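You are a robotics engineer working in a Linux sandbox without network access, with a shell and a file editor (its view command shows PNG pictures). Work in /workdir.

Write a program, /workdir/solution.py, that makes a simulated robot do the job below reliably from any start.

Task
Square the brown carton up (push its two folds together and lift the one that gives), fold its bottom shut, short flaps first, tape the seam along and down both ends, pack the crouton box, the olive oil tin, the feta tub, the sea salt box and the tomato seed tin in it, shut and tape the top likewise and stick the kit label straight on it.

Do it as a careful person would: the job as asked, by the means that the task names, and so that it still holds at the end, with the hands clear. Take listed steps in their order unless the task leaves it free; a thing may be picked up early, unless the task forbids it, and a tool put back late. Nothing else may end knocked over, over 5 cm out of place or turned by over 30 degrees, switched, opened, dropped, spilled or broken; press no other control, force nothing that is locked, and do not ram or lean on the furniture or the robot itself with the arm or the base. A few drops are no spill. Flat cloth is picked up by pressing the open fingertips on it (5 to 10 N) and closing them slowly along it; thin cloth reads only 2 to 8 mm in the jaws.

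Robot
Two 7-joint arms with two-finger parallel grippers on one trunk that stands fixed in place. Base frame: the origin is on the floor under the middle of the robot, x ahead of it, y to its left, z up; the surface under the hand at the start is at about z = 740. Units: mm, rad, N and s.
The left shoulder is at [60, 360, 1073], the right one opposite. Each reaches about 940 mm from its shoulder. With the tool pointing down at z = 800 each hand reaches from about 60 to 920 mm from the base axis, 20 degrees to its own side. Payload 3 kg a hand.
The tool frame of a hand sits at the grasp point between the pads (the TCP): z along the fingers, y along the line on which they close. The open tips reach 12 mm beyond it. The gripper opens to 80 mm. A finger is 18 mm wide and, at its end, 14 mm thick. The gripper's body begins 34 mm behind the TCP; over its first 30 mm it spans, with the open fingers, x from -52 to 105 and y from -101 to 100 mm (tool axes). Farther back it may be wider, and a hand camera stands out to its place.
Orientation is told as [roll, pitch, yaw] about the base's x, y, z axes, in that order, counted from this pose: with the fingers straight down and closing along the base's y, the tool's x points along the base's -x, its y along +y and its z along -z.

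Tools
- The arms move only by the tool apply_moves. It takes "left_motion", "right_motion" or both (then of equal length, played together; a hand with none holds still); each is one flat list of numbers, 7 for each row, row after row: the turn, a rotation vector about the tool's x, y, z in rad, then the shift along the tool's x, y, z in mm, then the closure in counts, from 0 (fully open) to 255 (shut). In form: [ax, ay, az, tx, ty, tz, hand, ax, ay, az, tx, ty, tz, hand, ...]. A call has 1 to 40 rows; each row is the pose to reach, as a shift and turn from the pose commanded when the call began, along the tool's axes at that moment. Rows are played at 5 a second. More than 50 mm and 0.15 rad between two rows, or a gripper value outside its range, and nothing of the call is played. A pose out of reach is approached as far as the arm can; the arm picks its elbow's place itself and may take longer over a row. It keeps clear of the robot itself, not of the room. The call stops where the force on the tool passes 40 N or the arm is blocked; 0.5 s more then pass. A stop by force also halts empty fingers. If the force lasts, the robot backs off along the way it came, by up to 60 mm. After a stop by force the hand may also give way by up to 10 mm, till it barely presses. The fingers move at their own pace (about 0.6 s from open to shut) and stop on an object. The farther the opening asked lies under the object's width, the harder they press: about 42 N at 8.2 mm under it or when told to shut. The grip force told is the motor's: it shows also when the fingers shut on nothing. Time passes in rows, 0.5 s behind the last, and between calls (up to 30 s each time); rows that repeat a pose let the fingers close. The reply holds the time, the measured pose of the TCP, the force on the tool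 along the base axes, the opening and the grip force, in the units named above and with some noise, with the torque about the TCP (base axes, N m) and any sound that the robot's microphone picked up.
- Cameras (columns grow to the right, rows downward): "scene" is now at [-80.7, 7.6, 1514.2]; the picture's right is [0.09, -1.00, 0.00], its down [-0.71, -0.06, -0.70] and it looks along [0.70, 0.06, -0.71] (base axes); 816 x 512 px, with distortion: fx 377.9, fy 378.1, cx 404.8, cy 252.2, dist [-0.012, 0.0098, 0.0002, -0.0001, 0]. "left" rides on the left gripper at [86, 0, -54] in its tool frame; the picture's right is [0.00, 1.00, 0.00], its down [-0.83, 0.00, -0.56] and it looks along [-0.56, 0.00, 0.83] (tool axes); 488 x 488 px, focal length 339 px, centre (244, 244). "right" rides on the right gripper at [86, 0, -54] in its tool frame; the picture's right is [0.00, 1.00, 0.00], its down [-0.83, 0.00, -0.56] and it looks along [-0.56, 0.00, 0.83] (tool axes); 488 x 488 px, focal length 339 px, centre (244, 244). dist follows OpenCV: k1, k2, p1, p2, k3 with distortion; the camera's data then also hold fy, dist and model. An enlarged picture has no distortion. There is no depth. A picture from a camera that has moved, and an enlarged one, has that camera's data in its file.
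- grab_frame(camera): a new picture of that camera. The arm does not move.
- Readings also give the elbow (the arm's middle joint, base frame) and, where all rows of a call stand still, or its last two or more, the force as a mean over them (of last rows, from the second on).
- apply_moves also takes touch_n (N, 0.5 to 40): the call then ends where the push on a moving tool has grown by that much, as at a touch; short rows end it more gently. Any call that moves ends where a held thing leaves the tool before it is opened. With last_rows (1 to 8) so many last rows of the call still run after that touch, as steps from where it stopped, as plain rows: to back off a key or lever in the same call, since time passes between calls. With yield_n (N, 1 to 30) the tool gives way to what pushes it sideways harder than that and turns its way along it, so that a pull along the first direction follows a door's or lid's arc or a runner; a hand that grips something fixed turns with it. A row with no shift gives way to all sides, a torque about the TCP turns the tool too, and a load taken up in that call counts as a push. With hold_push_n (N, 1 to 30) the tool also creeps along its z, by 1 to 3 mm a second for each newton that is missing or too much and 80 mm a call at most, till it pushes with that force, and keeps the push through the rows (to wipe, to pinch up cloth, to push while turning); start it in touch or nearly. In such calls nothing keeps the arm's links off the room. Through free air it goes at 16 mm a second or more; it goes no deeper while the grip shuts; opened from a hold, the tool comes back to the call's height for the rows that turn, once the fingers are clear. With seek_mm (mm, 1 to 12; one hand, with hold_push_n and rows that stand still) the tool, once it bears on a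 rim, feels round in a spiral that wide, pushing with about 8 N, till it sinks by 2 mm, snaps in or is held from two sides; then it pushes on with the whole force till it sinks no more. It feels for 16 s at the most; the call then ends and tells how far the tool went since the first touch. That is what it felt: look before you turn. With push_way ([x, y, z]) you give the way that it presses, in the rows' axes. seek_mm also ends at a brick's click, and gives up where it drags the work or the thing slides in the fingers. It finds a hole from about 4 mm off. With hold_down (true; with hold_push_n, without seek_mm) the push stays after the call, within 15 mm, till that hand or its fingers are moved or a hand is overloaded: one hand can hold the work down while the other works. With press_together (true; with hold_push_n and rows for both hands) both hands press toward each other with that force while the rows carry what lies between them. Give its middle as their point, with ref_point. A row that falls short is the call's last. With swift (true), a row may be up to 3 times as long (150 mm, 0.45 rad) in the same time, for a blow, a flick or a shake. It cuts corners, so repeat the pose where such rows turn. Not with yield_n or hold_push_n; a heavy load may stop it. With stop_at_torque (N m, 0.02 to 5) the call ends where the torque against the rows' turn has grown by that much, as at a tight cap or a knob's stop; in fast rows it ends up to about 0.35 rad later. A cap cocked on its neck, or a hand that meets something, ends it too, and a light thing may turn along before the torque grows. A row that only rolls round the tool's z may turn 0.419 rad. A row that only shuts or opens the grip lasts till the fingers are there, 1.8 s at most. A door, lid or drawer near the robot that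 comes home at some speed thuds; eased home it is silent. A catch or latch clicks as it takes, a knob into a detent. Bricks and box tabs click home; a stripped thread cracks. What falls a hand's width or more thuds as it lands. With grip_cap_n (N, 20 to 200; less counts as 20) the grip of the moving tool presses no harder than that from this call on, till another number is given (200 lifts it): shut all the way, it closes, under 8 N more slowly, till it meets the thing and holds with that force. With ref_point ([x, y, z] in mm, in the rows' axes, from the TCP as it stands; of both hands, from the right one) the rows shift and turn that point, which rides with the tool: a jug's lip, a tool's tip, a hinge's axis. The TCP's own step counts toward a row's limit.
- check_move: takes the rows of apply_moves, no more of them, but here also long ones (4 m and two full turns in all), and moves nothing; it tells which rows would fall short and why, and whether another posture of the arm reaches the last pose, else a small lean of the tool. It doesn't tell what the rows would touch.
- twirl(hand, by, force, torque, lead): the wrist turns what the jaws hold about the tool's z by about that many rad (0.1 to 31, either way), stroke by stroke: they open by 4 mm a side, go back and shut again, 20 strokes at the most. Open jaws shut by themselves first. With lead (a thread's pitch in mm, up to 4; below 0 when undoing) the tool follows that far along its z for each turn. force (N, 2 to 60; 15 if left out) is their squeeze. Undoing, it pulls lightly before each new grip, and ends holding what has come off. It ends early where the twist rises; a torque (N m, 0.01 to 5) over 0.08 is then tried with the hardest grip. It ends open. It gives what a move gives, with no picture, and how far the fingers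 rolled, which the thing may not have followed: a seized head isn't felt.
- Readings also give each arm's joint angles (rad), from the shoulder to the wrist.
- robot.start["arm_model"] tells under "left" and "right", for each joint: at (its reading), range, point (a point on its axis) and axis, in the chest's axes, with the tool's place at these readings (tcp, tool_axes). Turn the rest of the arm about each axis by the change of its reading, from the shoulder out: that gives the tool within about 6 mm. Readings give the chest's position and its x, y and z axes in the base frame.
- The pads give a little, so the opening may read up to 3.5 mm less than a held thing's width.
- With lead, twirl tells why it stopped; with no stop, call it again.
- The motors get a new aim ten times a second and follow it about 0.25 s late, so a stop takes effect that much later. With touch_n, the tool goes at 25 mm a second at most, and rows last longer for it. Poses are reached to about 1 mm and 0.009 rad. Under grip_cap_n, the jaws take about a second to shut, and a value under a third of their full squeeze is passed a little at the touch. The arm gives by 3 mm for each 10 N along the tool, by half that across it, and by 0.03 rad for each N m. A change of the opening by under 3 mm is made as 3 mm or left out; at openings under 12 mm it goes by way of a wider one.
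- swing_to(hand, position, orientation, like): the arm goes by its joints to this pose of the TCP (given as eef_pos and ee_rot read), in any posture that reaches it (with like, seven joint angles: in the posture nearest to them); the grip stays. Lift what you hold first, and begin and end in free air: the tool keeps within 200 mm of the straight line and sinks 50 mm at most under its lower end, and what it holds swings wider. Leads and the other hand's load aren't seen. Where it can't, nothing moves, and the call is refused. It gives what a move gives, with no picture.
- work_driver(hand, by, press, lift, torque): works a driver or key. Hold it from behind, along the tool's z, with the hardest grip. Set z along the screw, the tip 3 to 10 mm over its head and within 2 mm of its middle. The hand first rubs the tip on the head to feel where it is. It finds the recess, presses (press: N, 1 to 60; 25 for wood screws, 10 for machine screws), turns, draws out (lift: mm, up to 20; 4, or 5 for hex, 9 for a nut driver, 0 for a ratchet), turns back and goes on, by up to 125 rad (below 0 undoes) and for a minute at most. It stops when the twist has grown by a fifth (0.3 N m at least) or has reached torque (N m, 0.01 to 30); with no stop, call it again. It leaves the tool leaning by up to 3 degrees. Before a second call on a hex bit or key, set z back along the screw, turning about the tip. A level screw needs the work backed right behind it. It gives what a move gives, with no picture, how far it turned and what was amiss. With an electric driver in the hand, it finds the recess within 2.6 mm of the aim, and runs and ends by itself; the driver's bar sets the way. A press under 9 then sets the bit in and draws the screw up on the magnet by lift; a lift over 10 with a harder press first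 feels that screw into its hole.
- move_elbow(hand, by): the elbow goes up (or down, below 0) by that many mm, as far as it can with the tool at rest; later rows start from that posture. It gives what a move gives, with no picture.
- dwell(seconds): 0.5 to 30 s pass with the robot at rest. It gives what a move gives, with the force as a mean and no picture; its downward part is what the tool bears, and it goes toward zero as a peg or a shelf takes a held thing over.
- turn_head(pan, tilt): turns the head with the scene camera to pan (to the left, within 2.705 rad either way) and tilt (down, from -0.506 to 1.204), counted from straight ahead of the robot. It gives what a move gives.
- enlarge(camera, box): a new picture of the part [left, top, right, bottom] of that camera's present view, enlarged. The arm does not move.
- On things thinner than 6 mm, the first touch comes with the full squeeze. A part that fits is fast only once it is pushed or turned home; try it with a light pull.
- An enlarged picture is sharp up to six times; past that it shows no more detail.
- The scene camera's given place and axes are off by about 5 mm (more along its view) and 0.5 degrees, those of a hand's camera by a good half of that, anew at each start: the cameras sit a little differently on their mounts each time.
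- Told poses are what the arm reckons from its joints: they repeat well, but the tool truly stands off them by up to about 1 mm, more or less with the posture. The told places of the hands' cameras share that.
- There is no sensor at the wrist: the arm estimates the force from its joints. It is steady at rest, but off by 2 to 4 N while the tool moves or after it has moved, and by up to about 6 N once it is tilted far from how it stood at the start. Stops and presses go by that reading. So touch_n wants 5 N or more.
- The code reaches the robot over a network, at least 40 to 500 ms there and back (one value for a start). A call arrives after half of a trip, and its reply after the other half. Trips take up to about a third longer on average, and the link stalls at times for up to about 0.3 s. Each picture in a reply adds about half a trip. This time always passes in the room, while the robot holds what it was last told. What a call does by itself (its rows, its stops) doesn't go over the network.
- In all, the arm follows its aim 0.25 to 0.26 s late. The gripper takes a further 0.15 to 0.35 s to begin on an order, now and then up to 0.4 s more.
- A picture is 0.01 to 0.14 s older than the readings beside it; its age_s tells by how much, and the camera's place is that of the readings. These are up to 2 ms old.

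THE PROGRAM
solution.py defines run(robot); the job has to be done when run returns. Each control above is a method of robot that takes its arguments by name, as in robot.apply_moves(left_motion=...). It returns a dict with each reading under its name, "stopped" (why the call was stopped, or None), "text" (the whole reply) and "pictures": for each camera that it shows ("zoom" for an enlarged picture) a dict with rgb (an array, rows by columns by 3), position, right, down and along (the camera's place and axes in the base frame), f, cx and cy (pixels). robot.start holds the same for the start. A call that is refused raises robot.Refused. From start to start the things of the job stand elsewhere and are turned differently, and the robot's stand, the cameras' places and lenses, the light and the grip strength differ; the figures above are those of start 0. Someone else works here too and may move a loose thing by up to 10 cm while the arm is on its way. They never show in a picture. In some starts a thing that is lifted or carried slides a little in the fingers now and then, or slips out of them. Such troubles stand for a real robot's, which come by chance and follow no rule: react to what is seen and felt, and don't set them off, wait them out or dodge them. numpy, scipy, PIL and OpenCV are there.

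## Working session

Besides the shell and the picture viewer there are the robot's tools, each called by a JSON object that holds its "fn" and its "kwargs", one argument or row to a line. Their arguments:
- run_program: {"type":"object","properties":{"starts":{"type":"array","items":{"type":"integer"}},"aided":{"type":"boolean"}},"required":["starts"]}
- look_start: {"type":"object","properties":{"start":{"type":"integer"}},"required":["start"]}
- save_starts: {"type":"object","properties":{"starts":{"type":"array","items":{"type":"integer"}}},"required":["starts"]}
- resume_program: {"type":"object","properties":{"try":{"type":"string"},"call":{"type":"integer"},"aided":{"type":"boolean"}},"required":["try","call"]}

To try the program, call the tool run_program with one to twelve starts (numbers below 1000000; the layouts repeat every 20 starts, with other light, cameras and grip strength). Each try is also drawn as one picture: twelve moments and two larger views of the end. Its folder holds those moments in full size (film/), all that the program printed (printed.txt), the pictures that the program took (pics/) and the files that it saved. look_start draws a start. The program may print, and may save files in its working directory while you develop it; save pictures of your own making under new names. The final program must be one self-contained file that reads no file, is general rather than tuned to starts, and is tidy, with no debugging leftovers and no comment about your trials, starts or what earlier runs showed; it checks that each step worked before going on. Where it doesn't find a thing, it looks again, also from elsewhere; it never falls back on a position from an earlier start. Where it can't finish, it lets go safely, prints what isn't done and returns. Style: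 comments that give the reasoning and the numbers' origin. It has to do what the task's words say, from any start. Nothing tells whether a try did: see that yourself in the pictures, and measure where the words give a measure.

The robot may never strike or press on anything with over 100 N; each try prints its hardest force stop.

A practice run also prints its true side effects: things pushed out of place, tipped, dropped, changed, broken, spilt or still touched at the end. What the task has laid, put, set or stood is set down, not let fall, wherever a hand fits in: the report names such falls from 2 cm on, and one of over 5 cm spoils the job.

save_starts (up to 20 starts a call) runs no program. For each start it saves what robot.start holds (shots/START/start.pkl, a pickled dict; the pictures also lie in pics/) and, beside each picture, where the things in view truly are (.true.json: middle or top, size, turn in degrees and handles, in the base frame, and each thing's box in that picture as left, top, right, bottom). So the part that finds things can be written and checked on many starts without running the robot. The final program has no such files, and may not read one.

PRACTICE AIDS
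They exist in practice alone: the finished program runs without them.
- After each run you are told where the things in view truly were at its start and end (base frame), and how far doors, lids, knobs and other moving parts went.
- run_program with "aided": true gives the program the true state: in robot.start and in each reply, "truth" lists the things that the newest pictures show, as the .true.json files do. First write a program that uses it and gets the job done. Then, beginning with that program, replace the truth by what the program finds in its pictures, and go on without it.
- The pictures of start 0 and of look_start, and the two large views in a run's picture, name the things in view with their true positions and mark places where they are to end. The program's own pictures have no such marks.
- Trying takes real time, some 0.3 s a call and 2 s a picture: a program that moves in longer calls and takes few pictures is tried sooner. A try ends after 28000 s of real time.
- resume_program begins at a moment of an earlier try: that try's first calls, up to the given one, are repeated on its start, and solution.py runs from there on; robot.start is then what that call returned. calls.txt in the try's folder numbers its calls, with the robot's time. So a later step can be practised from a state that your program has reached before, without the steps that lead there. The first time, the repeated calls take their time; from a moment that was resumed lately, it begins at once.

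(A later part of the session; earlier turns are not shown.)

```bash
cd /workdir && cat src/75_label.py src/90_run.py dev/harness.py
```

```text
# ---------------------------------------------------------------------------------------------
# The label

def take_label(job):
    arms = job.arms

    def grip(away=0, up=0):
        label = job.seen['kit label']
        return shifted(label_grip(label, 28), rz(label[2]) @ (-away, 0, up))

    for _ in range(5):
        job.go(left=[grip(60, 90), grip(25), grip(), grip(-10, 130)])
        if job.look('kit label', ['left']) > 25:
            continue
        arms.move(20, left=[grip(30, 25), grip(30, 5)])
        # The label's end sticks where it first meets the lower finger: 16 mm from its tip.
        arms.move(5, left=[grip(30, -14), grip(-1, -14), grip()])
        snap('a')  # DEV
        arms.jaws(cap=200, left=0)
        snap('b')  # DEV
        arms.move(6, left=[shifted(grip(-away, up), 0, 0) for away, up in ((0, 20), (10, 60), (10, 130))])
        job.hold('left', 'kit label', None, [(0, 0, 40, 42), (0, 0, 85, 42)])
        snap('c')  # DEV
        return
    raise Unfinished('cannot pick up the label')


def stick_label(job):
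    arms, c = job.arms, job.carton
    job.stand_by('right')
    take_label(job)
    job.go(left=[c.label(0, 50), c.label(0), c.label(85.5, away=40)])
    arms.move(left=[c.label(0, 8)])
    arms.move(5, rest=0, left=[c.label(0, -1), c.label(55, -1), c.label(68, -1)])
    arms.move(CREEP, touch=6, left=[c.label(85.5, -0.5)])
    snap('d')  # DEV
    note('laid', _f(arms.force('left') @ c.frame), arms.heard)  # DEV
    # The glue also sticks to the lower finger, so the right hand holds the label down while that leaves.
    holds = [c.fingers_on(-1, -42, -42, height, 30, 42) for height in (70, 0)]
    job.go(right=holds)
    arms.move(20, right=[shifted(holds[1], 10 * Z)])
    arms.move(CREEP, right=[shifted(holds[1], 3 * Z)])
    arms.press(8, 10, right=-Z)
    job.let_go('left', 12)
    arms.move(5, left=[back(arms.aim['left'], 40)])
    arms.nudge(FAST, left=c.frame @ (0, 80, 100))
    job.stand_by('left')
    arms.nudge(right=20 * Z)
    for y in (-43, -14, 14, 43):
        arms.move(20, right=[c.fingers_on(-1, -42, y, height, 30) for height in (25, 10)])
        arms.move(CREEP, right=[c.fingers_on(-1, -42, y, 2, 30)])
        arms.press(8, 8, right=-Z)
        arms.nudge(right=22 * Z)
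    arms.nudge(FAST, right=80 * Z)
    c = job.look_at_carton(c, (7, 4, 1, 0))
    t = _P.truth['kit label']; note('   true', _f((np.array(t['centre']) - c.origin) @ c.frame), round(t['yaw'] - c.yaw), t['tilt'])  # DEV
    job.stand_by(*HANDS)


STAGES = ((survey, 'finding the things'), (square_up, 'squaring the carton'), (stand_square, 'squaring the carton'),
          (shut_bottom, 'folding the bottom'),
          (tape_bottom, 'taping the bottom'), (turn_upright, 'turning the carton upright'), (pack, 'packing'),
          (shut_top, 'folding the top'), (tape_top, 'taping the top'), (stick_label, 'sticking on the label'))
# ======== dev harness ========
import pickle as _pk, zlib as _z, base64 as _b64, sys as _sys, types as _ty, io as _io, traceback as _tb, time as _tm
class _Proxy:
    def __init__(s, robot, calls):
        s._r, s.calls, s.start, s.Refused, s.truth, s.refused = robot, calls, robot.start, robot.Refused, {}, 0
        s.note(robot.start); s.log = open('log.txt', 'w')
    def note(s, r):
        T = r.get('truth') or []
        if isinstance(T, dict): T = T.get('things', T)
        s.new = {t['name']: t for t in T}; s.truth.update(s.new)
    was = {}
    def changes(s, r):
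        out = ''
        for n, t in s.new.items():
            if n not in (*GOODS, 'brown carton', 'green tape gun', 'kit label'): continue
            p, where, a = np.array(t['centre']), 'at', np.array([t['yaw'], t['tilt']], float)
            for h in HANDS:
                if h + '_eef_pos' in r and r[h + '_finger_force'] > 5 and n != 'brown carton' and len(_J.arms.load[h]) and norm(p - r[h + '_eef_pos']) < (70 if n in ('green tape gun', 'kit label') else 40):
                    R = Rotation.from_euler('xyz', r[h + '_ee_rot']).as_matrix() @ DOWN
                    p, where = (p - r[h + '_eef_pos']) @ R, 'IN' + h[0]
                    if n == 'green tape gun': p = np.r_[p, (np.array(t['handles'][0]) - r[h + '_eef_pos']) @ R]
            if where == 'at' and 'left_eef_pos' not in r and s.was.get(n, ('at',))[0] != 'at': continue
            o = s.was.get(n)
            if o is None or o[0] != where or norm(o[1] - p) > (3.5 if where == 'at' else 2.8) or (where == 'at' and np.abs(wrap(a - o[2])).max() > 2.5):
                out += f" [{n.split()[-2]} {where} {_f(p)} y{a[0]:.0f} t{a[1]:.0f}" + (f" d{norm(o[1] - p):.0f}" if o and o[0] == where else '') + ']'; s.was[n] = where, p, a
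        return out
    def __getattr__(s, name):
        f = getattr(s._r, name)
        def g(**kw):
            try: r = f(**kw)
            except s.Refused as e:
                s.refused += 1; s.calls += REFUSED_COUNTS; print('refused', name, str(e)[:100], file=s.log); raise
            s.calls += 1; s.note(r)
            fr = _sys._getframe(1); chain = []
            while fr and fr.f_code.co_name != 'run': chain.append(fr.f_code.co_name); fr = fr.f_back
            t = f"{s.calls} {'<'.join(c for c in chain if c[0] != '<')} "
            if 'left_eef_pos' in r and name != 'grab_frame':
                t += f"t{r['time']} " + ' '.join(f"{h[0]}:{_f(r[h+'_eef_pos'])} F {_f(r[h+'_ft_force'])} o{r[h+'_opening']:.0f}" for h in HANDS)
            t += ' '.join(' ' + l for l in r.get('text', '').split('\n') if l.startswith('heard') or 'fall short' in l) + (' STOP ' + r['stopped'][:110] if r.get('stopped') else '')
            print(t + s.changes(r), file=s.log, flush=True)
            return r
        return g
REFUSED_COUNTS = 0
def _f(v, d=0): return ' '.join(f'%.{d}f' % x for x in v)
def true_carton():
    T = _P.truth; t = T.get('brown carton')
    if not t: return ''
    a = {''.join(w[0] for w in n.split()[2:]): round(v['now']) for n, v in T.items() if 'now' in v and abs(v['now']) > 0.5}
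    return f"TRUE C {_f(t['centre'])} y{t['yaw']:.0f} t{t['tilt']} " + ' '.join(f'{k}={v}' for k, v in sorted(a.items()))
def true_gun():
    t = _P.truth['green tape gun']; o, G = gun_at(_J.arms.pose('right'), _J.grip['right'])
    note('gun off', _f((np.array(t['centre']) - o) @ G - (-141.5, 49.5, 0), 1), '| handle', _f((np.array(t['handles'][0]) - o) @ G - (-234, 32.7, 0), 1), 'green tape gun' in _P.new)
def snap(name): pass
def note(*a):
    if not QUIET or str(a[0]).startswith('FAILED'): print(*a)
    print('#', *a, file=_P.log, flush=True)
QUIET = True
def film(name, P, r=200):
    c = _J.eyes.wide; u = c.project(np.array(P, float)); k = r * c.f / norm(np.array(P) - c.eye)
    p = _P.enlarge(camera='scene', box=[int(v) for v in np.r_[np.clip(u - k * np.array([1.6, 1]), 0, c.size), np.clip(u + k * np.array([1.6, 1]), 0, c.size)]])
    cv2.imwrite(f'f{_P.calls:04d}_{name}.png', p['pictures']['zoom']['rgb'][..., ::-1])
_mod = _ty.ModuleType('sol'); _sys.modules['sol'] = _mod
for _n, _c in list(globals().items()):
    if isinstance(_c, type) and _c.__module__ == __name__: _c.__module__ = 'sol'; setattr(_mod, _n, _c)
class _Pickler(_pk.Pickler):
    def persistent_id(s, o):
        if isinstance(o, _Proxy): return 'robot'
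        if isinstance(o, dict) and 'pictures' in o: return 'reading'
        if isinstance(o, np.ndarray) and o.size > 100000: return 'none'
class _Unpickler(_pk.Unpickler):
    def persistent_load(s, k): return {'robot': _P, 'reading': _P.start, 'none': None}[k]
_VIEWS = []; _view = Eyes.view; _STAGE = ['']
def _saving(self, picture, camera):
    v = _view(self, picture, camera)
    _VIEWS.append(dict(rgb=cv2.imencode('.png', v.rgb[..., ::-1])[1], f=v.f, cx=v.centre[0], cy=v.centre[1], position=v.told[0], right=v.told[1][:, 0], down=v.told[1][:, 1], along=v.told[1][:, 2], tag=camera,
                       screen=cv2.imencode('.png', v.screen.astype(np.uint8))[1], call=_P.calls, stage=_STAGE[0], truth=dict(_P.truth), new=list(_P.new), poses={h: (*self.arms.pose(h), self.arms.opening(h)) for h in HANDS},
                       carton=_J.carton and dict(_J.carton.__dict__)))
    return v
Eyes.view = _saving
def run(robot):
    global _P, _J
    _t0 = _tm.time()
    st = _pk.loads(_z.decompress(_b64.b64decode(STATE))) if STATE else None
    _P = _Proxy(robot, st['calls'] if st else 0)
    _J = job = _Unpickler(_io.BytesIO(st['job'])).load() if st else Job(_P)
    names = [s.__name__ for s, _ in STAGES]
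    if st: _P.truth.update(st['truth'])
    try:
        for i, (stage, _) in enumerate(STAGES):
            if st and i < names.index(st['stage']): continue
            _STAGE[0] = stage.__name__
            f = _io.BytesIO(); _Pickler(f).dump(job)
            _pk.dump(dict(calls=_P.calls, stage=stage.__name__, job=f.getvalue(), truth=_P.truth), open(f'ck_{stage.__name__}.pkl', 'wb'))
            if stage.__name__ == UNTIL: break
            print('#####', stage.__name__, file=_P.log, flush=True)
            job.attempt(globals()[stage.__name__])
        else: print('ALL DONE')
    except Exception as e:
        note('FAILED in', _STAGE[0], 'call', _P.calls, repr(e)[:300], [f'{f.name}:{f.lineno}' for f in _tb.extract_tb(e.__traceback__)[1:]])
        try: film('fail', [550, -30, 850], 330)
        except Exception: pass
    finally:
        _pk.dump(dict(views=_VIEWS, mounts=job.eyes.mounts, tints=job.eyes.tints), open('views.pkl', 'wb'))
        print('calls', _P.calls, 'refused', _P.refused, 't', job.arms.reading['time'], 'wall %.0f' % (_tm.time() - _t0))
```

```bash
cd /workdir && cat src/00_head.py src/05_box.py src/10_arm.py src/20_move.py
```

```text
"""Erect, tape, pack and label the brown carton with two arms.

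Units are mm, N and degrees unless a name says otherwise. A pose is (position, axes) in the base
frame; a step of a path is (position, axes, jaw opening).
"""
import functools
import itertools

import cv2
import numpy as np
from scipy import ndimage
from scipy.optimize import least_squares
from scipy.sparse import coo_matrix
from scipy.sparse.csgraph import connected_components
from scipy.spatial import cKDTree
from scipy.spatial.distance import cdist
from scipy.spatial.transform import Rotation

HANDS = ('left', 'right')
SIDE = {'left': 1, 'right': -1}
OTHER = {'left': 'right', 'right': 'left'}
TABLE = 740.0
X, Y, Z = np.eye(3)
DOWN = np.diag([-1.0, 1.0, -1.0])  # tool axes at roll = pitch = yaw = 0


class Unfinished(Exception):
    """A step did not work and cannot be put right."""


def sin(a):
    return np.sin(np.radians(a))


def cos(a):
    return np.cos(np.radians(a))


def turn(axis, a):
    """Rotation by a about base axis 0, 1 or 2; a may be an array."""
    i, j = (axis + 1) % 3, (axis + 2) % 3
    m = np.zeros(np.shape(a) + (3, 3))
    m[..., axis, axis] = 1
    m[..., i, i] = m[..., j, j] = cos(a)
    m[..., j, i] = sin(a)
    m[..., i, j] = -sin(a)
    return m


def rx(a):
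    return turn(0, a)


def ry(a):
    return turn(1, a)


def rz(a):
    return turn(2, a)


def norm(v):
    return np.linalg.norm(v, axis=-1)


def unit(v):
    v = np.asarray(v, float)
    return v / norm(v)[..., None]


def wrap(a, period=360):
    return (a + period / 2) % period - period / 2


def axes(z, x):
    """Tool axes with the fingers along z and the camera toward x."""
    z = unit(z)
    x = unit(np.asarray(x, float) - z * np.dot(x, z))
    return np.c_[x, np.cross(z, x), z]


def rotvec(m):
    return Rotation.from_matrix(m).as_rotvec()


def rotmat(v):
    return Rotation.from_rotvec(v).as_matrix()


class Box:
    """A block: its middle, its axes and its size along them."""

    CORNERS = np.array(list(itertools.product((-1, 1), repeat=3)))

    def __init__(self, centre, axes, size):
        self.centre, self.axes, self.half = np.array(centre, float), axes, np.array(size, float) / 2

    def at(self, local):
        return self.centre + np.asarray(local, float) @ self.axes.T

    def corners(self):
        return self.at(self.CORNERS * self.half)

    def yaw(self):
        return np.degrees(np.arctan2(self.axes[1, 0], self.axes[0, 0]))

    def distance(self, points):
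        """How far points lie outside; below 0 inside."""
        e = np.abs((points - self.centre) @ self.axes) - self.half
        return norm(np.maximum(e, 0)) + np.minimum(e.max(-1), 0)

    def hides(self, points, eye):
        """Whether the block lies between the eye and the points; its own outline stays seen."""
        a, d = (eye - self.centre) @ self.axes, (points - eye) @ self.axes + 1e-9
        half = np.maximum(self.half - 0.7, 0.05)
        t0, t1 = (-half - a) / d, (half - a) / d
        enter, leave = np.minimum(t0, t1).max(-1), np.maximum(t0, t1).min(-1)
        return (enter < leave) & (enter < 1) & (leave > 0)

    def edges(self, foot=True):
        """The edges as pairs of ends; without those that stand on the table unless foot."""
        ends = [(a, b) for a, b in itertools.combinations(self.CORNERS, 2)
                if np.abs(a - b).sum() == 2 and (foot or a[2] + b[2] > -2)]
        return self.at(np.array(ends) * self.half)


def standing(xy, yaw, size, foot=TABLE):
    return Box([xy[0], xy[1], foot + size[2] / 2], rz(yaw), size)


# ---------------------------------------------------------------------------------------------
# The arms' geometry. It is that of the right arm with all joints at 0, as the arm model of the
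# robot tells it; the left arm is its mirror image. Joint angles are in rad.

LIMITS = np.array([[-2.86, 2.86], [-1.73, 1.73], [-2.86, 2.86], [0.1, 3.04], [-2.86, 2.86], [-0.58, 3.12],
                   [-3.65, 2.08]])
SHOULDER = np.array([60, -360, 1073.0])
UPPER_ARM, FOREARM, WRIST = np.array([[82.5, 0, 316], [-82.5, 0, 384], [-88, 0, 207.1]])
MIRROR = {'left': np.diag([1.0, -1, 1]), 'right': np.eye(3)}

# The hand in its tool axes, as the robot's description and the pictures show it.
HAND_BOXES = [Box((0, 0, -71), np.eye(3), (44, 202, 74)),      # body
              Box((-41, 0, -61), np.eye(3), (22, 34, 38)),     # the black box on its back
              Box((89, 0, -63), np.eye(3), (32, 32, 34)),      # camera
              Box((48, 0, -66), np.eye(3), (52, 16, 20))]      # the camera's stalk
HAND_BALLS = np.array([[0, 0, -5, 22], [0, 40, -15, 27], [0, -40, -15, 27], [0, 72, -70, 46], [0, -72, -70, 46],
                       [-5, 0, -68, 52], [89, 0, -63, 28]], float)


def skin(box, pitch=14):
    """Points on the faces of a block."""
    p = np.stack(np.meshgrid(*[np.linspace(-1, 1, int(2 * h / pitch) + 2) for h in box.half]), -1).reshape(-1, 3)
    return box.at(p[np.abs(p).max(1) == 1] * box.half)


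HAND_SKIN = np.concatenate([skin(b) for b in HAND_BOXES])


def finger(opening, side):
    """A finger is 18 wide; it is 14 thick at its tip and flares to 26."""
    return np.array([(x, side * (opening / 2 + y * thick), z) for z, thick in ((12, 14), (-6, 20), (-25, 26), (-34, 26))
                     for x in (-9, 9) for y in (0, 1)])


def hand_points(step):
    p, r, opening = step
    return p + np.concatenate([HAND_SKIN, finger(opening, 1), finger(opening, -1)]) @ r.T


def link_axes(q):
    a = np.degrees(q)
    upper = rz(a[..., 0]) @ ry(a[..., 1]) @ rz(a[..., 2])
    fore = upper @ ry(a[..., 3])
    rolled = fore @ rz(a[..., 4])
    wrist = rolled @ ry(a[..., 5])
    return upper, fore, rolled, wrist, wrist @ rz(a[..., 6])


def tool_pose(q, hand):
    upper, fore, _, wrist, tool = link_axes(q)
    m = MIRROR[hand]
    return (SHOULDER + upper @ UPPER_ARM + fore @ FOREARM + wrist @ WRIST) @ m, m @ tool @ m


def postures(step, hand):
    """Joint angles that reach a pose: four in closed form for each angle of the last joint."""
    m, q7 = MIRROR[hand], np.arange(LIMITS[6, 0] + 0.03, LIMITS[6, 1], 0.04)
    wrist = m @ step[1] @ m @ rz(-np.degrees(q7))
    w = m @ step[0] - SHOULDER - wrist @ WRIST
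    a, b = norm(UPPER_ARM), norm(FOREARM)
    found = []
    with np.errstate(invalid='ignore'):
        q4 = (np.arccos(((w * w).sum(-1) - a * a - b * b) / (2 * a * b))
              + np.arctan2(UPPER_ARM[0], UPPER_ARM[2]) - np.arctan2(FOREARM[0], FOREARM[2]))
        u, v = FOREARM + UPPER_ARM @ ry(np.degrees(q4)), np.einsum('nji,nj->ni', wrist, w)
        for bend in (1, -1):
            reach = bend * np.sqrt(u[:, 0] ** 2 - v[:, 1] ** 2)
            q5 = np.arctan2(0, u[:, 0]) - np.arctan2(v[:, 1], reach)
            q6 = np.arctan2(reach, u[:, 2]) - np.arctan2(v[:, 0], v[:, 2])
            upper = wrist @ ry(-np.degrees(q6)) @ rz(-np.degrees(q5)) @ ry(-np.degrees(q4))
            for s in (1, -1):
                found.append(np.stack([np.arctan2(s * upper[:, 1, 2], s * upper[:, 0, 2]),
                                       s * np.arccos(np.clip(upper[:, 2, 2], -1, 1)),
                                       np.arctan2(s * upper[:, 2, 1], -s * upper[:, 2, 0]), q4, q5, q6, q7], -1))
    middle = LIMITS.mean(1)
    q = middle + wrap(np.concatenate(found) - middle, 2 * np.pi)
    return q[joint_margin(q) > 0]


def joint_margin(q):
    return np.nan_to_num(np.minimum(q - LIMITS[:, 0], LIMITS[:, 1] - q).min(-1), nan=-1)


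ARM_RADII = np.array([62, 62, 62, 58, 58, 60, 60, 52, 42, 42, 54, 54, 50, 48, 48, 48, 48], float)


def arm_balls(q, hand):
    """Middles of the balls (ARM_RADII) that cover upper arm, elbow, forearm and wrist."""
    upper, fore, rolled, wrist, _ = link_axes(q)
    elbow = SHOULDER + upper @ UPPER_ARM
    joint = elbow + fore @ FOREARM
    parts = [(SHOULDER + 0 * elbow, upper, [(0, 0, 120), (0, 0, 190), (0, 0, 250)]),
             (elbow, upper, [(0, -55, 0), (0, 55, 0)]),
             (joint, rolled, [(0, 0, -290), (0, 0, -230), (0, 35, -170), (0, 80, -120), (0, 80, -70), (0, 40, 0),
                              (0, 76, 0), (0, 0, 0)]),
             (joint, wrist, [(-88, 0, t) for t in (-30, 3, 35, 70)])]
    return np.concatenate([o[..., None, :] + np.array(p, float) @ np.swapaxes(r, -1, -2) for o, r, p in parts],
                          -2) @ MIRROR[hand]


def all_balls(q, hand, load):
    """Middles and radii of the balls that cover the arm, the hand and its load (tool axes)."""
    p, r = tool_pose(q, hand)
    carried = np.r_[HAND_BALLS, load]
    return (np.concatenate([arm_balls(q, hand), p[..., None, :] + carried[:, :3] @ np.swapaxes(r, -1, -2)], -2),
            np.r_[ARM_RADII, carried[:, 3]])


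def ball_gap(centres, radii, boxes, other=None):
    """The least room between the balls of an arm and the table, the robot and the blocks."""
    x, y, z = np.moveaxis(centres, -1, 0)
    # Toward the sides the table holds things up to 110 mm high that are not looked at.
    gap = z - TABLE - np.clip((np.abs(y) + radii - 560) * 1.5, 0, 110)
    gap = np.minimum(gap, np.hypot(x + 110, y) - 90)  # trunk and head
    post = np.hypot(x - SHOULDER[0], np.abs(y) + SHOULDER[1]) - 72 + np.maximum(0, z - 1130)  # under the shoulders
    gap[..., 10:] = np.minimum(gap, post)[..., 10:]
    for box in boxes:
        gap = np.minimum(gap, box.distance(centres))
    if other is not None:
        gap = np.minimum(gap, (norm(centres[..., None, :] - other[0]) - other[1]).min(-1))
    gap = (gap - radii).min(-1)
    n = len(ARM_RADII)
    if len(radii) > n:  # the hand against its own upper arm
        own = norm(centres[..., n:, None, :] - centres[..., None, :7, :]) - radii[n:, None] - radii[:7]
        gap = np.minimum(gap, own.min((-1, -2)))
    return gap


def chains(path, hand, boxes):
    """For each posture at the first step: the best worst margin along the path from it.

    The margin is the distance from the joints' limits in rad, or the arm's room in units of
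    100 mm. No joint may jump by over 0.55 rad from one step to the next.
    """
    later, worst = None, None
    for step in path[::-1]:
        q = postures(step, hand)
        if not len(q):
            return q, np.zeros(0)
        margin = np.minimum(joint_margin(q), ball_gap(arm_balls(q, hand), ARM_RADII, boxes) / 100)
        if later is not None:
            jump = cdist(q, later, 'chebyshev')
            margin = np.minimum(margin, np.where(jump < 0.55, worst, -1).max(1))
        later, worst = q, margin
    return later, worst


def route(start, goal, gap, need):
    """Corners of a way through joint space that keeps this much room, or None."""
    rng = np.random.default_rng(need)
    ends = gap(np.array([start, goal]))

    def free(a, b):
        q = np.linspace(a, b, int(np.abs(b - a).max() / 0.04) + 2)
        # Near its ends the way cannot have more room than they have.
        least = np.minimum(ends[0] - 3 + 40 * np.abs(q - start).max(1), ends[1] - 3 + 40 * np.abs(q - goal).max(1))
        return (gap(q) >= np.minimum(need, least)).all()

    def nearby(count, *spreads):
        q = start + (goal - start) * rng.random((count, 1)) + rng.normal(0, rng.choice(spreads, (count, 1)), (count, 7))
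        return np.clip(q, LIMITS[:, 0] + 0.1, LIMITS[:, 1] - 0.1)

    if free(start, goal):
        return [start, goal]
    # One corner mostly does. The shortest ways, for the tool and for the joints, are tried first.
    corners = nearby(2000, 0.1, 0.2, 0.4)
    corners = corners[gap(corners) > need]
    length = sum(norm(tool_pose(corners, 'right')[0] - tool_pose(q, 'right')[0]) + 100 * norm(corners - q)
                 for q in (start, goal))
    for q in corners[length.argsort()[:400:2]]:
        if free(start, q) and free(q, goal):
            return [start, q, goal]
    trees = [[start]], [[goal]]  # else two trees grow till they meet; a branch is its whole way from the root
    for i, q in enumerate(nearby(4000, 0.3, 0.9)):
        mine, theirs = trees[i % 2], trees[1 - i % 2]
        branch = mine[norm(np.array([b[-1] for b in mine]) - q).argmin()]
        q = branch[-1] + (q - branch[-1]) * min(1, 0.8 / norm(q - branch[-1]))
        if not free(branch[-1], q):
            continue
        mine.append(branch + [q])
        rest = theirs[norm(np.array([b[-1] for b in theirs]) - q).argmin()]
        if free(q, rest[-1]):
            way = (mine[-1] + rest[::-1])[::1 - 2 * (i % 2)]
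            corners, at = [start], 0
            while at < len(way) - 1:
                at = next(j for j in range(len(way) - 1, at, -1) if j == at + 1 or free(way[at], way[j]))
                corners.append(way[at])
            return corners
    return None


# ---------------------------------------------------------------------------------------------
# Moving

FAST, SLOW, CREEP = 45, 11, 3  # mm a row. A knock rises by about 5 N for each mm a row.
NO_LOAD = np.zeros((0, 4))
EASY = np.array([0.3, 0.2, 0.1, 2.0, 0, 1.2, 0])  # elbow up, forearm not twisted


class Stopped(Exception):
    """A move did not get to its end."""


def shifted(step, by, opening=None):
    return step[0] + by, step[1], step[2] if opening is None else opening


def back(step, by, opening=None):
    """The step drawn back along the fingers."""
    return shifted(step, -by * step[1][:, 2], opening)


def between(a, b, part):
    return a[0] + (b[0] - a[0]) * part, a[1] @ rotmat(rotvec(a[1].T @ b[1]) * part), b[2]


def distance(a, b):
    """Shift (mm) and turn (rad) between two poses."""
    return norm(b[0] - a[0]), norm(rotvec(a[1].T @ b[1]))


def filled(paths, pace, turning=None):
    """Paths of equal length with steps put in, so that none is longer than the pace."""
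    turning = turning or min(0.14, max(0.05, pace / 130))
    out = [[p[0]] for p in paths]
    for i in range(1, len(paths[0])):
        n = max(int(np.ceil(max(s / pace, t / turning, 1e-3))) for s, t in (distance(p[i - 1], p[i]) for p in paths))
        for o, p in zip(out, paths):
            o += [between(p[i - 1], p[i], k / n) for k in range(1, n + 1)]
    return out


class Arms:
    """Keeps each hand's aim, as rows are counted from it, and the last readings."""

    def __init__(self, robot):
        self.robot, self.reading = robot, robot.start
        self.aim = {h: (*self.pose(h), 80) for h in HANDS}
        self.load = {h: NO_LOAD for h in HANDS}
        self.heard = ''

    def pose(self, hand):
        turned = Rotation.from_euler('xyz', self.reading[hand + '_ee_rot']).as_matrix()
        return np.array(self.reading[hand + '_eef_pos'], float), turned @ DOWN

    def joints(self, hand):
        return np.array(self.reading[hand + '_joint angles'], float)

    def force(self, hand):
        return np.array(self.reading[hand + '_ft_force'], float)

    def opening(self, hand):
        return self.reading[hand + '_opening']

    def balls(self, hand):
        return all_balls(self.joints(hand), hand, self.load[hand])

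    def anchor(self, *hands):
        """Count from where a free hand really is; that takes out its sag and its lag."""
        for h in hands:
            self.aim[h] = (*self.pose(h), self.aim[h][2])

    def take(self, reply):
        self.reading = reply
        self.heard += ' '.join(t for t in reply['text'].split('\n') if t.startswith('heard'))

    def rows(self, hand, steps):
        p0, r0, _ = self.aim[hand]
        return [float(v) for p, r, opening in steps
                for v in (*rotvec(r0.T @ r), *(r0.T @ (p - p0)), round(255 * (1 - opening / 80)))]

    def move(self, pace=SLOW, rest=1, touch=None, cap=None, **paths):
        """Take one hand or both through their steps. With touch, tells whether a touch ended it."""
        hands = list(paths)
        steps = filled([[self.aim[h]] + list(paths[h]) for h in hands], pace)
        steps = [s[1:] + s[-1:] * rest for s in steps]
        options = {k: v for k, v in (('touch_n', touch), ('grip_cap_n', cap)) if v}
        for i in range(0, len(steps[0]), 40):
            part = {h: s[i:i + 40] for h, s in zip(hands, steps)}
            self.take(self.robot.apply_moves(**{h + '_motion': self.rows(h, s) for h, s in part.items()}, **options))
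            self.aim.update({h: s[-1] for h, s in part.items()})
            why = self.reading['stopped']
            if not why and any(np.greater(distance(self.pose(h), self.aim[h]), (16, 0.12)).any() for h in hands):
                why = 'out of reach'
            if why:
                self.anchor(*hands)
                if touch and 'touch' in why:
                    return True
                raise Stopped(why)
        return False

    def jaws(self, cap=None, rest=3, **openings):
        self.move(rest=rest, cap=cap, **{h: [shifted(self.aim[h], 0, o)] for h, o in openings.items()})

    def press(self, force, reach, rest=None, **ways):
        """Feel forward, each hand along its way, till it pushes with the force; False if none is met.

        The arms give by about 0.3 mm for each newton. rest: the forces that were read in free air.
        """
        rest, gone = rest or {h: self.force(h) for h in ways}, dict.fromkeys(ways, 0.0)
        for _ in range(25):
            lack = {h: force + (self.force(h) - rest[h]) @ way for h, way in ways.items()}
            if all(-0.5 * force < miss < 0.15 * force for miss in lack.values()):
                return True
            if max(gone.values()) > reach:
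                break
            step = {h: np.clip(0.28 * miss, -3, 3) for h, miss in lack.items()}
            gone = {h: gone[h] + step[h] for h in ways}
            self.move(CREEP, **{h: [shifted(self.aim[h], step[h] * way)] for h, way in ways.items()})
        return False

    def settle(self, limit, **goals):
        """Make up for the arms' give: aim beyond the goals, by up to the limit, till they are reached."""
        for _ in range(4):
            miss = {h: goal[0] - self.pose(h)[0] for h, goal in goals.items()}
            if max(norm(m) for m in miss.values()) < 1:
                break
            for h, goal in goals.items():
                beyond = self.aim[h][0] + miss[h] - goal[0]
                miss[h] = shifted(goal, beyond * min(1, limit / (norm(beyond) + 1e-6)))
            self.move(CREEP, **{h: [step] for h, step in miss.items()})

    def nudge(self, pace=SLOW, **shifts):
        self.move(pace, **{h: [shifted(self.aim[h], by)] for h, by in shifts.items()})

    def ease(self, pace=SLOW, **paths):
        """Move in free air as far as it goes: the steps need not be reached."""
        for hand, path in paths.items():
            try:
                self.move(pace, **{hand: path})
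            except Stopped as why:
                if 'left the tool' in str(why):
                    raise

    def lift(self, level, *hands):
        self.ease(FAST, **{h: [shifted(self.aim[h], Z * (level - self.aim[h][0][2]))] for h in hands
                           if self.aim[h][0][2] < level})

    def swing(self, hand, goal):
        """Go to a posture. swing_to takes only ways on which the tool goes nearly straight, so go in legs."""
        at = self.joints(hand)
        todo = list(np.linspace(at, goal, int(np.abs(goal - at).max() / 0.9) + 2)[1:])
        while todo:
            p, r = tool_pose(todo[0], hand)
            try:
                self.take(self.robot.swing_to(hand=hand, position=p.tolist(), like=todo[0].tolist(),
                                              orientation=Rotation.from_matrix(r @ DOWN).as_euler('xyz').tolist()))
            except self.robot.Refused:
                if np.abs(todo[0] - at).max() < 0.2:
                    return False
                todo.insert(0, (at + todo[0]) / 2)
                continue
            self.anchor(hand)
            if self.reading['stopped']:
                raise Stopped(self.reading['stopped'])
            at = todo.pop(0)
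        return True

    def travel(self, hand, path, boxes):
        """Go to the path's first step, round the blocks, in a posture that suits the whole path."""
        other = self.balls(OTHER[hand])
        q, margin = chains(filled([path], 60, 0.25)[0], hand, boxes)
        if not len(q) or margin.max() <= 0:
            raise Stopped(f'no posture of the {hand} arm fits')

        def gap(q):
            return ball_gap(*all_balls(q, hand, self.load[hand]), boxes, other)

        worth = np.minimum(np.minimum(margin, 0.3), gap(q) / 50 + 0.1) - 0.04 * norm(q - EASY)
        goal = q[(worth - 0.04 * norm(q - self.joints(hand))).argmax()]
        for need in (30, 55, 80, 15):  # where the robot refuses a way, it wants more room from itself
            way = route(self.joints(hand), goal, gap, need)
            if way and all(self.swing(hand, corner) for corner in way[1:]):
                break
        else:
            if norm(self.joints(hand) - goal) > 0.5:
                raise Stopped(f'no free way for the {hand} arm')
        self.move(**{hand: [path[0]]})
        self.anchor(hand)
```

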